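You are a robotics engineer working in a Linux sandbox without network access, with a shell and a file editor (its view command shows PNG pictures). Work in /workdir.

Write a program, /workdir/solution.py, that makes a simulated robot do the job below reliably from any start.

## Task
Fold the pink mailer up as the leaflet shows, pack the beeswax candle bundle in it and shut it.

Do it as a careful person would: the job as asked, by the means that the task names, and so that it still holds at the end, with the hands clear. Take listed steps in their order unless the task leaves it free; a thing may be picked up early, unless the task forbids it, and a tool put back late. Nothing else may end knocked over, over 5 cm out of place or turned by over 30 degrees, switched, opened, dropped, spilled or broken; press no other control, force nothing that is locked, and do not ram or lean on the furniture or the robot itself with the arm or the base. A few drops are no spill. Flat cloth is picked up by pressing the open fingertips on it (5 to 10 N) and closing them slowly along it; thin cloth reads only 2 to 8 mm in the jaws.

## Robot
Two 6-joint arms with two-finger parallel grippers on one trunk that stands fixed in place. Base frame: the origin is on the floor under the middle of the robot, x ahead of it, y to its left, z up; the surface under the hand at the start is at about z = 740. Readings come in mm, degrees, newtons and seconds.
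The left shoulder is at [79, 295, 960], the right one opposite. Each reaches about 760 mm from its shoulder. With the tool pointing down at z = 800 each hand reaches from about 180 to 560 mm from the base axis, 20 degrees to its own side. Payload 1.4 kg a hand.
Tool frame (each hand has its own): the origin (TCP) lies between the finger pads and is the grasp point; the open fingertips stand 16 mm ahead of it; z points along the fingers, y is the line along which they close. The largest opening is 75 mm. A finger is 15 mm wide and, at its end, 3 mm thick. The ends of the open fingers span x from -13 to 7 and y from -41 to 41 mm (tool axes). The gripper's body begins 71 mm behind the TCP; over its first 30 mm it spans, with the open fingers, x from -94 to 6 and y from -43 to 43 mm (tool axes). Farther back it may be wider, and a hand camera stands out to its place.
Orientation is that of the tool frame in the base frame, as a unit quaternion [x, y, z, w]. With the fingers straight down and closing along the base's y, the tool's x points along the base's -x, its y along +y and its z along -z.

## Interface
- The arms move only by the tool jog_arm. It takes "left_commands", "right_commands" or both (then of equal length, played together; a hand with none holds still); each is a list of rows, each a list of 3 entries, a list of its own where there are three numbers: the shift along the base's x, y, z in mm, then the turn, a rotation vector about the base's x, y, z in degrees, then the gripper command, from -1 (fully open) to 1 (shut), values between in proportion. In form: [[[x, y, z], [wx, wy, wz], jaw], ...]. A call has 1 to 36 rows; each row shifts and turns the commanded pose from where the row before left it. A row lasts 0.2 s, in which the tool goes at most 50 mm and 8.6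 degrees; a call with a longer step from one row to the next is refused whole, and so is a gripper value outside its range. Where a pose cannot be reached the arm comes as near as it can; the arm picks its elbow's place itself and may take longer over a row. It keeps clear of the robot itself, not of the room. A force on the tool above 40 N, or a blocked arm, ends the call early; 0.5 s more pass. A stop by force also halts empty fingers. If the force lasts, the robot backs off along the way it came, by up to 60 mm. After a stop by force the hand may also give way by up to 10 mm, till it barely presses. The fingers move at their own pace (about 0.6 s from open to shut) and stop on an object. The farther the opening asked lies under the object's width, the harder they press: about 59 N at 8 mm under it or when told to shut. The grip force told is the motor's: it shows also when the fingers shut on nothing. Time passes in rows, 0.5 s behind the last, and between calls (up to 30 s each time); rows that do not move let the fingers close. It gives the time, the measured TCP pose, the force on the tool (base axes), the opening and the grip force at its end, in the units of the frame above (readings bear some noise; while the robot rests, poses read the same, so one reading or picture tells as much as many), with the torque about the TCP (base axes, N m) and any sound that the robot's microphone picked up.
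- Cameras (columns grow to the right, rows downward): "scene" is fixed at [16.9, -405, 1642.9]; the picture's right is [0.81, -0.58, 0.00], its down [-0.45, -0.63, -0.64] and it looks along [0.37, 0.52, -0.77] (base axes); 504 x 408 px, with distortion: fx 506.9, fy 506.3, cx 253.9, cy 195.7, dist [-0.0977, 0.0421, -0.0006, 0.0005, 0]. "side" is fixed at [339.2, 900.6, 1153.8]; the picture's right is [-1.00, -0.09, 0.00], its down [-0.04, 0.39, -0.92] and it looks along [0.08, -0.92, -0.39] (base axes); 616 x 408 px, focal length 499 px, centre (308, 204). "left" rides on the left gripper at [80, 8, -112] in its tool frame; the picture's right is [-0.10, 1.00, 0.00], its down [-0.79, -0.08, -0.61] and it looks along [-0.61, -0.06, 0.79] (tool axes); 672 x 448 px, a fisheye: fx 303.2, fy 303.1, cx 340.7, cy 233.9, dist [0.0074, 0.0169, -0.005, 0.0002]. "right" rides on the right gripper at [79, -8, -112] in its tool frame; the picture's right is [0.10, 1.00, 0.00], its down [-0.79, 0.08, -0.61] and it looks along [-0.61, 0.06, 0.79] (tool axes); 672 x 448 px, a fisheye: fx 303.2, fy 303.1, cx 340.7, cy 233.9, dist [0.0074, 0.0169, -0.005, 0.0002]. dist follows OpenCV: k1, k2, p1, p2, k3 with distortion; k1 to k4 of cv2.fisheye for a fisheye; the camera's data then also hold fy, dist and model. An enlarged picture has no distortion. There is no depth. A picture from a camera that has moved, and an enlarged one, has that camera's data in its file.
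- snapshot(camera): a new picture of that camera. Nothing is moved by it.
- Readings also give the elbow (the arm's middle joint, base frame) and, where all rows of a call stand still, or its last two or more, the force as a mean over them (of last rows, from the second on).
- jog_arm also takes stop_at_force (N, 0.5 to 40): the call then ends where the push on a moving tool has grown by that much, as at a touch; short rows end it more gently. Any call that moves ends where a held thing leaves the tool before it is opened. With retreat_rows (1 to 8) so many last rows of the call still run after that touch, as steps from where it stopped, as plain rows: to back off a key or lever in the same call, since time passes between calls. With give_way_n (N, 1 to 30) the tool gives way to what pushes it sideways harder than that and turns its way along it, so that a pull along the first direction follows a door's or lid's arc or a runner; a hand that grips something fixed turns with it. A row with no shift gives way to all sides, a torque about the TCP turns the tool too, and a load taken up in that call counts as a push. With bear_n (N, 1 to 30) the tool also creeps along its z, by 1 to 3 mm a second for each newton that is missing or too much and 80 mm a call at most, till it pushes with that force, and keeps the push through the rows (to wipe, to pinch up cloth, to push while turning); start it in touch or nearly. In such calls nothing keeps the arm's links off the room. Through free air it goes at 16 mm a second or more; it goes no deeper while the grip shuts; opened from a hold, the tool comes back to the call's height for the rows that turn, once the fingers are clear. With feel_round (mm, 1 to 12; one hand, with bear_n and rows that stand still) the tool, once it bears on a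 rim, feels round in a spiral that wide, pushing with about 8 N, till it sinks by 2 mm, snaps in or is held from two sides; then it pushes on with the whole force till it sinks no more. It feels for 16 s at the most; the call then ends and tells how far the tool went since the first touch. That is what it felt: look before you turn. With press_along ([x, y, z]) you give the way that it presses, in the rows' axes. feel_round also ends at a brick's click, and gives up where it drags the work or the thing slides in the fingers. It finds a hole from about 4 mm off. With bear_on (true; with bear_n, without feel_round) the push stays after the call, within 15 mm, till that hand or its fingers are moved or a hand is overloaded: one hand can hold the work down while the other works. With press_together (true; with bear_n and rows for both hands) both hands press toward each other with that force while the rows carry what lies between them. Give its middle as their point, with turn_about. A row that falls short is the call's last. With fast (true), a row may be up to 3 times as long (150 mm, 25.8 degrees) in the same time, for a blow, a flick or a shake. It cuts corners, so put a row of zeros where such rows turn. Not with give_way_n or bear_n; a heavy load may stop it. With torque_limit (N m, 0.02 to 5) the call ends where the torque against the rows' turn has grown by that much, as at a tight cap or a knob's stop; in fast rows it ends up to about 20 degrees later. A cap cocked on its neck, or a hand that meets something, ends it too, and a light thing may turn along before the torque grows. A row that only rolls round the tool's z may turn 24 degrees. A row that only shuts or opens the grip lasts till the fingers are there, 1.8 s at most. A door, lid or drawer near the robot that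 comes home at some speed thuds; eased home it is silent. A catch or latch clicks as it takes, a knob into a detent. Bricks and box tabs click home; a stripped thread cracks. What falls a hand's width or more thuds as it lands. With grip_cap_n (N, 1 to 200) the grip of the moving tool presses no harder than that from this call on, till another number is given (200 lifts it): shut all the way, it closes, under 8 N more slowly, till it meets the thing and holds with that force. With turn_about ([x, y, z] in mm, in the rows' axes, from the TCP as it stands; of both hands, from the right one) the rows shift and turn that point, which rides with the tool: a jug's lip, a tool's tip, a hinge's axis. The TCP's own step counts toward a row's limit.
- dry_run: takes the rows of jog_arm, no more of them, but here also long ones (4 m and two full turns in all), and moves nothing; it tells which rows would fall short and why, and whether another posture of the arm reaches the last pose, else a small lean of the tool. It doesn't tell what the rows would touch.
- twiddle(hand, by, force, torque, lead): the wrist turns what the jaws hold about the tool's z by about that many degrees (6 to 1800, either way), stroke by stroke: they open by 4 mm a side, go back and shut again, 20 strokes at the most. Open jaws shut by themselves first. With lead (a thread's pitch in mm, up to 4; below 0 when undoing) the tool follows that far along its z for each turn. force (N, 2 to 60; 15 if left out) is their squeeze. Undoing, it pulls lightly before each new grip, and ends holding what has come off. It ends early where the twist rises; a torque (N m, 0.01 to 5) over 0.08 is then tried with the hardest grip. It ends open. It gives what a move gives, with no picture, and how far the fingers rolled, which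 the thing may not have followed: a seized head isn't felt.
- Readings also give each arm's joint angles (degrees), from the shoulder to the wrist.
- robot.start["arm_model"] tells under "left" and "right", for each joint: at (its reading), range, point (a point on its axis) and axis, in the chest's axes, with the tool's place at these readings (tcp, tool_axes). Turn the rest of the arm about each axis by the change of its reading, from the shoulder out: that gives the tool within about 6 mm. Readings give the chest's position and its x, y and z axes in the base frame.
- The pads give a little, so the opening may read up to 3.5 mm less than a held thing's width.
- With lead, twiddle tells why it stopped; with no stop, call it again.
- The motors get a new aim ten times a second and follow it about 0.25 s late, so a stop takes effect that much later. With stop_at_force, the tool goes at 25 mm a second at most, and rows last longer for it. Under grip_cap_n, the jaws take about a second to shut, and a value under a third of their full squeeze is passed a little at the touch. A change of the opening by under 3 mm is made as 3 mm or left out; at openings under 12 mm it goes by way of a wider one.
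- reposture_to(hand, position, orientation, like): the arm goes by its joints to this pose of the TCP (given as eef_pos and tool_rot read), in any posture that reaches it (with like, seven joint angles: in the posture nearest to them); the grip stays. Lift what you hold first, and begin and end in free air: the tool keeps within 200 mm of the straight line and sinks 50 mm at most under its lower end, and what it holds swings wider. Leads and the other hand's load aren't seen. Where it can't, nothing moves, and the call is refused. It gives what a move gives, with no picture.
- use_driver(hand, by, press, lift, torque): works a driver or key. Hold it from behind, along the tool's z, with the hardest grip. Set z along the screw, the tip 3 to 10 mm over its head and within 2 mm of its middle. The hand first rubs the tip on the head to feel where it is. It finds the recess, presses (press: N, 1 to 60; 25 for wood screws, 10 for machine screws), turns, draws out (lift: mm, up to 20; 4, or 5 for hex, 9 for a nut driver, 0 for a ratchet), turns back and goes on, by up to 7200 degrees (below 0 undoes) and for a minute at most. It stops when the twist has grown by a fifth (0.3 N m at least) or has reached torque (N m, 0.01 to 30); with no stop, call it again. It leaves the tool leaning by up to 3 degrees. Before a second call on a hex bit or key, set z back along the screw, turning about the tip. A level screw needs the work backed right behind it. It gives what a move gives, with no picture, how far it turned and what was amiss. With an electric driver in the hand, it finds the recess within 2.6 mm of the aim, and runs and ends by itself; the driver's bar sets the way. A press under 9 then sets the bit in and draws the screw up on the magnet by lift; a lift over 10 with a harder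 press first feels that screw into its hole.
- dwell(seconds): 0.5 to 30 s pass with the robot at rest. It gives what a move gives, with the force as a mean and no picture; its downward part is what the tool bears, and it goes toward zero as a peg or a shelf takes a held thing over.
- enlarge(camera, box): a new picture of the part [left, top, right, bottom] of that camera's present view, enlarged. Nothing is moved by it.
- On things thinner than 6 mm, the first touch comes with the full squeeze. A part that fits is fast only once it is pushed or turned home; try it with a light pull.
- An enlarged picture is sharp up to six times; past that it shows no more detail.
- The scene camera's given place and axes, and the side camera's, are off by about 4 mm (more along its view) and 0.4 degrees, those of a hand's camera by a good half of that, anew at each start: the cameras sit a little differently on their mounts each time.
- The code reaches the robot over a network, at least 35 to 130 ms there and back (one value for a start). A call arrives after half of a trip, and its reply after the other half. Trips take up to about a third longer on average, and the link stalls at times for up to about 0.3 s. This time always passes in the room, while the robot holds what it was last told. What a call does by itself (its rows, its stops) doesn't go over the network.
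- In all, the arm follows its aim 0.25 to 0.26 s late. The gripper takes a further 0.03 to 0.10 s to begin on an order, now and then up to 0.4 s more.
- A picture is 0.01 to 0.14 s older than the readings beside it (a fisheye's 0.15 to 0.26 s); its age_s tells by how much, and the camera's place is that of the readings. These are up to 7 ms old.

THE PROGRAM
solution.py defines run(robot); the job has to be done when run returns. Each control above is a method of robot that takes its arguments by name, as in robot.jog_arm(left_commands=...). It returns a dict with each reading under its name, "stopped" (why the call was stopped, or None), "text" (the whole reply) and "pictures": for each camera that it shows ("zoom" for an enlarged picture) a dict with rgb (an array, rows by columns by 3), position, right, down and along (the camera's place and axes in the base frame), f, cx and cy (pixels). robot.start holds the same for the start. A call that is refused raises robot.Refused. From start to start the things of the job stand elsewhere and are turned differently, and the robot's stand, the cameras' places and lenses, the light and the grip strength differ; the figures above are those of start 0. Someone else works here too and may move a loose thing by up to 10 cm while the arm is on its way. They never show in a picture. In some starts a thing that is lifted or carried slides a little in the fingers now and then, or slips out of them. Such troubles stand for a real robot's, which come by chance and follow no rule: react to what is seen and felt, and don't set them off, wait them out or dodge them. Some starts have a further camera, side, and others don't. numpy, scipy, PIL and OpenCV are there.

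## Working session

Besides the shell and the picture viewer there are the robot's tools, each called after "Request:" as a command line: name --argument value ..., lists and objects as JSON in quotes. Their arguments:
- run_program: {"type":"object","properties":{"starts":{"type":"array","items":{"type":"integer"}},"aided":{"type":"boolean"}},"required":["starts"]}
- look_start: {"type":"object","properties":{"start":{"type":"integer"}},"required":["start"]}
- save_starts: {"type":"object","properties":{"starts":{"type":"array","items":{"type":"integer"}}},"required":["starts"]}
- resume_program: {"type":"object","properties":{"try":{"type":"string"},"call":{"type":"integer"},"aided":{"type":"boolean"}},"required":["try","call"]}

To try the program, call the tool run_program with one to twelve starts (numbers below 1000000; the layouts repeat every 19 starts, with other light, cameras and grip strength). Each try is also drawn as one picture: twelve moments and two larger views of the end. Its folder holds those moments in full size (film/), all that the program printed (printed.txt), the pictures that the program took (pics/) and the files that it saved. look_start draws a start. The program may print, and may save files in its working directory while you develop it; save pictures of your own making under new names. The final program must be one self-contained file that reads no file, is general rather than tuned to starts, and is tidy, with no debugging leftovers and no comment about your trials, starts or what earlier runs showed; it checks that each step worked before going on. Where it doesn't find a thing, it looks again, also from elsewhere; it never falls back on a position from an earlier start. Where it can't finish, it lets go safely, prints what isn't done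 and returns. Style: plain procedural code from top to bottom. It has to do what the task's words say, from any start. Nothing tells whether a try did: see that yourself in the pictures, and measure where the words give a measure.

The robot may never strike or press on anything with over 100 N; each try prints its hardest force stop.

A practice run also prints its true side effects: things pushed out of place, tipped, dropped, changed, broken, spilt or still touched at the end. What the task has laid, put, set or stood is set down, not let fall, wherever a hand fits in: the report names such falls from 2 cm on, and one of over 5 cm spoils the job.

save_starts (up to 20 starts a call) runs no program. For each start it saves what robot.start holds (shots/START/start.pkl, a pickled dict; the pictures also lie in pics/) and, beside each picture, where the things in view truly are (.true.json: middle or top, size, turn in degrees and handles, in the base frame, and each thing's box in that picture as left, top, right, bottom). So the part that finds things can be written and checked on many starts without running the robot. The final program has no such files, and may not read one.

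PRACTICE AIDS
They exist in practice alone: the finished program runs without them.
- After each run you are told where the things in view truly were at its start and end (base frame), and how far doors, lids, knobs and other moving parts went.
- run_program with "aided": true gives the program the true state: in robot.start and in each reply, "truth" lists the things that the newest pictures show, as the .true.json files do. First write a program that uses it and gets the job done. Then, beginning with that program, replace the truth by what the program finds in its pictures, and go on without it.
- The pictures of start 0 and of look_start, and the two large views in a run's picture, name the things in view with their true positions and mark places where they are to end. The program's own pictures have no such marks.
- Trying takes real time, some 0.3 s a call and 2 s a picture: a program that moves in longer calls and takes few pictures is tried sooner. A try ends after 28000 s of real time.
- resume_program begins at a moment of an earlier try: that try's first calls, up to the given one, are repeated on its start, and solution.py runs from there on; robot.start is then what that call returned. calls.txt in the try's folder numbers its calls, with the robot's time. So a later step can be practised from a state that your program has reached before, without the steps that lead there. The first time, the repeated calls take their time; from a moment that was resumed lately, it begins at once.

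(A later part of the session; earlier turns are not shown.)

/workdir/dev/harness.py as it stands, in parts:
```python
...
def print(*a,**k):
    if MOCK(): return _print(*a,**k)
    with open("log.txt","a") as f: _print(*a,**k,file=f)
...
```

View /workdir/runs/101_start116/film.png

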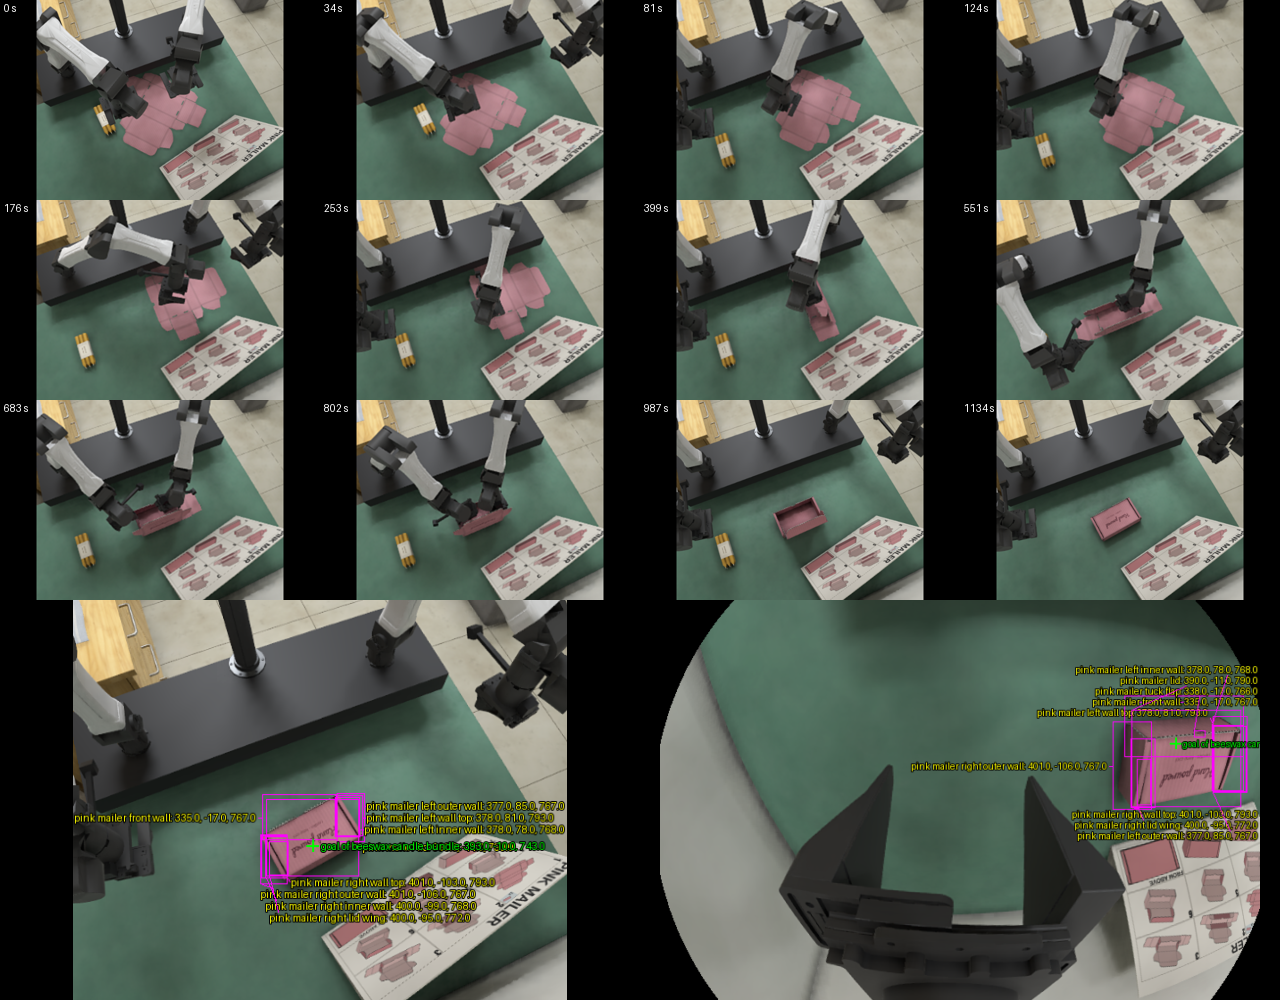

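```bash
cd /workdir && python3 - <<'E'
import cv2,glob,numpy as np
tiles=[]
for d in sorted(glob.glob('runs/101_start*')):
    f=sorted(glob.glob(d+'/film/11_*'))[0]
    im=cv2.imread(f)
    hsv=cv2.cvtColor(im,cv2.COLOR_BGR2HSV)
    t=im[90:370,170:520].copy()
    t=cv2.resize(t,None,fx=1.25,fy=1.25,interpolation=cv2.INTER_CUBIC)
    cv2.putText(t,d[-3:]+' '+f.split('_')[-1][:-4],(4,16),0,0.55,(0,255,255),2)
    tiles.append(t)
g=np.vstack([np.hstack(tiles[i:i+4]) for i in range(0,12,4)])
cv2.imwrite('/tmp/ends101.png',g)
print(g.shape)
E
ls runs/101_start116/pics | tail -n 12
```

```text
(1050, 1752, 3)
632_right.json
632_right.png
635_right.json
635_right.png
652_right.json
652_right.png
656_left.json
656_left.png
660_right.json
660_right.png
723_right.json
723_right.png
```

View /tmp/ends101.png

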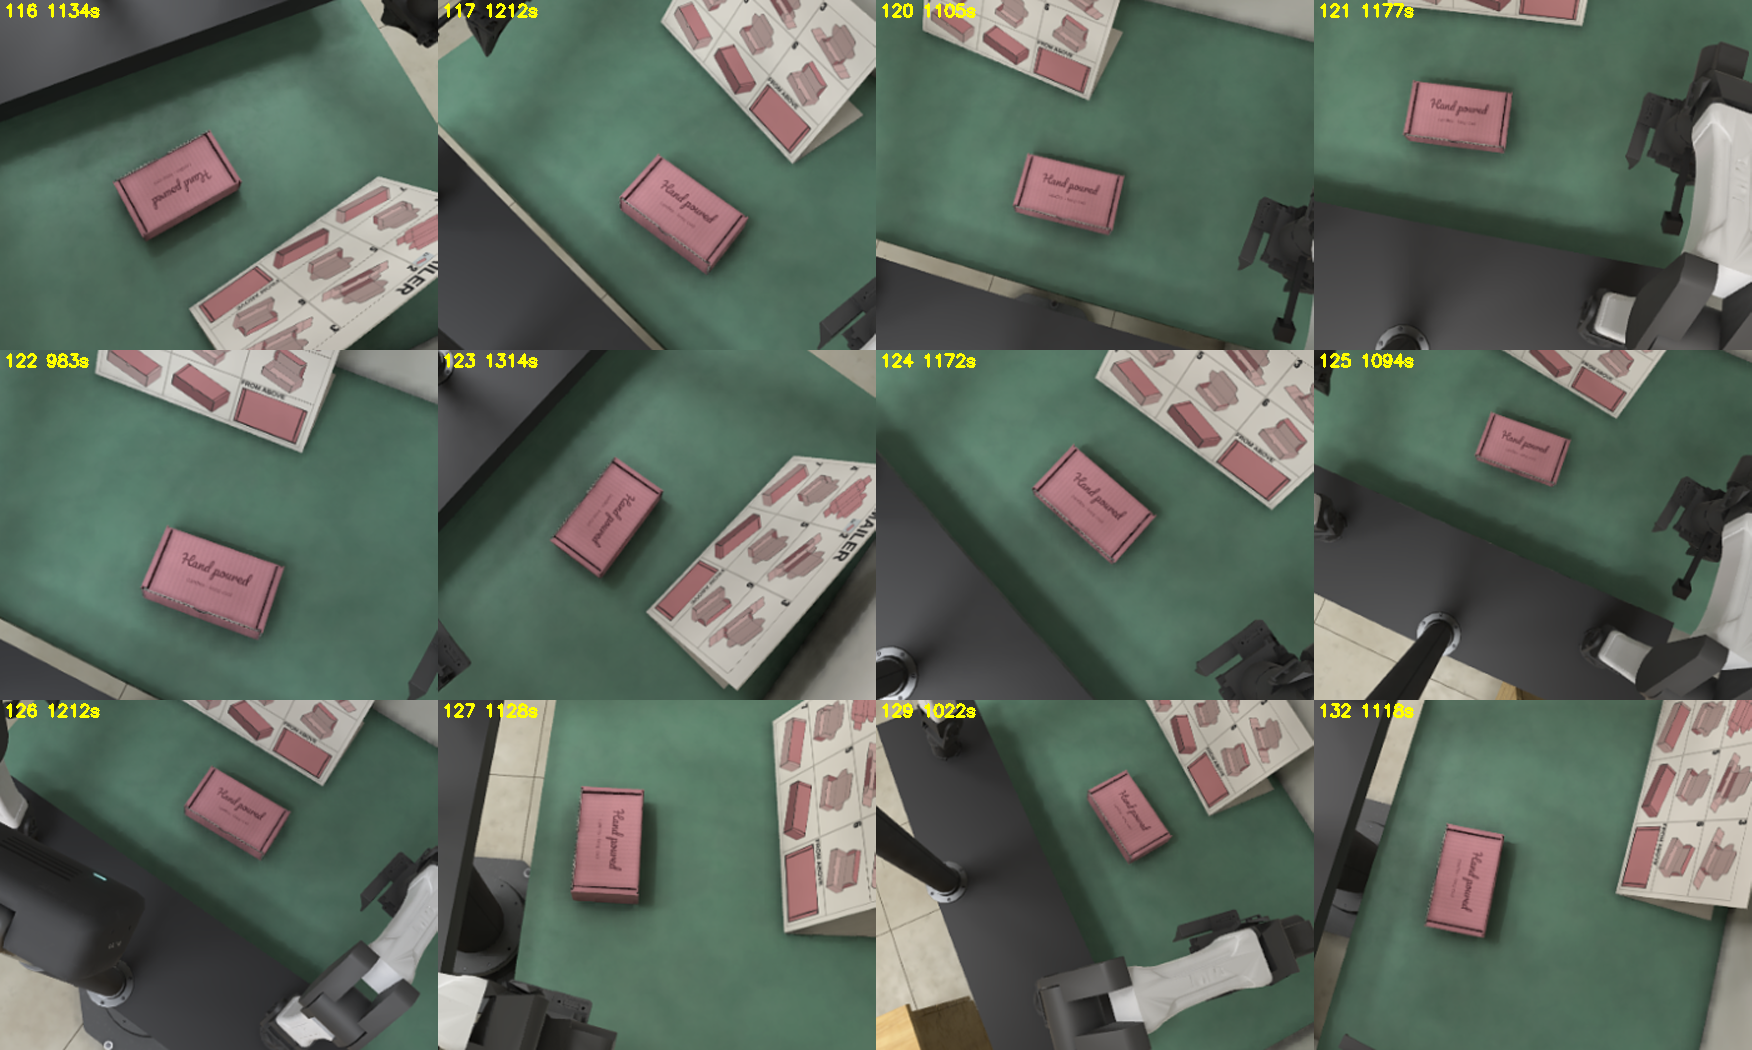

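```bash
cd /workdir && python3 -m py_compile solution.py && echo compiles && grep -nE '^(import|from) ' solution.py; echo '--- file access / aids / leftovers:'; grep -nEi 'open\(|imread|imwrite|pickle|np\.load|np\.save|truth|#D|debug|TODO|\btrial|earlier run|start [0-9]' solution.py; echo '--- end'; cmp solution.py final_101.py && echo identical; sed -n 1,30p solution.py
```

```text
compiles
9:import re
11:import cv2
12:import numpy as np
13:from scipy.spatial.transform import Rotation
--- file access / aids / leftovers:
--- end
identical
"""Folds a roll-end mailer from its flat blank, packs a candle bundle in it and shuts it.

A model of the mailer (panels and creases) is fitted to the cameras' pictures before and after each deed, together
with the errors of the arms and cameras. Each fold is bent well past its angle, since card springs back.

Lengths are in mm, angles in degrees, forces in newtons. The mailer's axes start in the middle of its base:
u runs to its right, v toward its lid, z up. A fold's angle is 0 in the flat blank and 90 in the shut mailer.
"""
import re

import cv2
import numpy as np
from scipy.spatial.transform import Rotation

TABLE = 740.0
CARD = 2.6
PRESS = 22.0
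JOINTS = [0, 1, 3, 4, 5, 6]
STIFFNESS = np.array([80, 80, 80, 11.5, 10, 10])
PLAY = [0.1, 0.12, 0.15, 0.3, 0.3, 0.3]
TIP = np.array([0, 0, 16.0])
UP = np.array([0, 0, 1.0])
DOWN = np.diag([-1.0, 1, -1])
HAND_CORNERS = np.array([(x, y * k, z) for k in (-1, 1) for x, y, z in (
    (0, 38, 0), (-94, 50, -65), (6, 50, -65), (-94, 43, -100), (104, 22, -120), (104, 22, -155), (-73, 29, -150),
    (-73, 29, -215), (-15, 29, -215))])

S = {}
ARM = {}
BELIEF = {}
```

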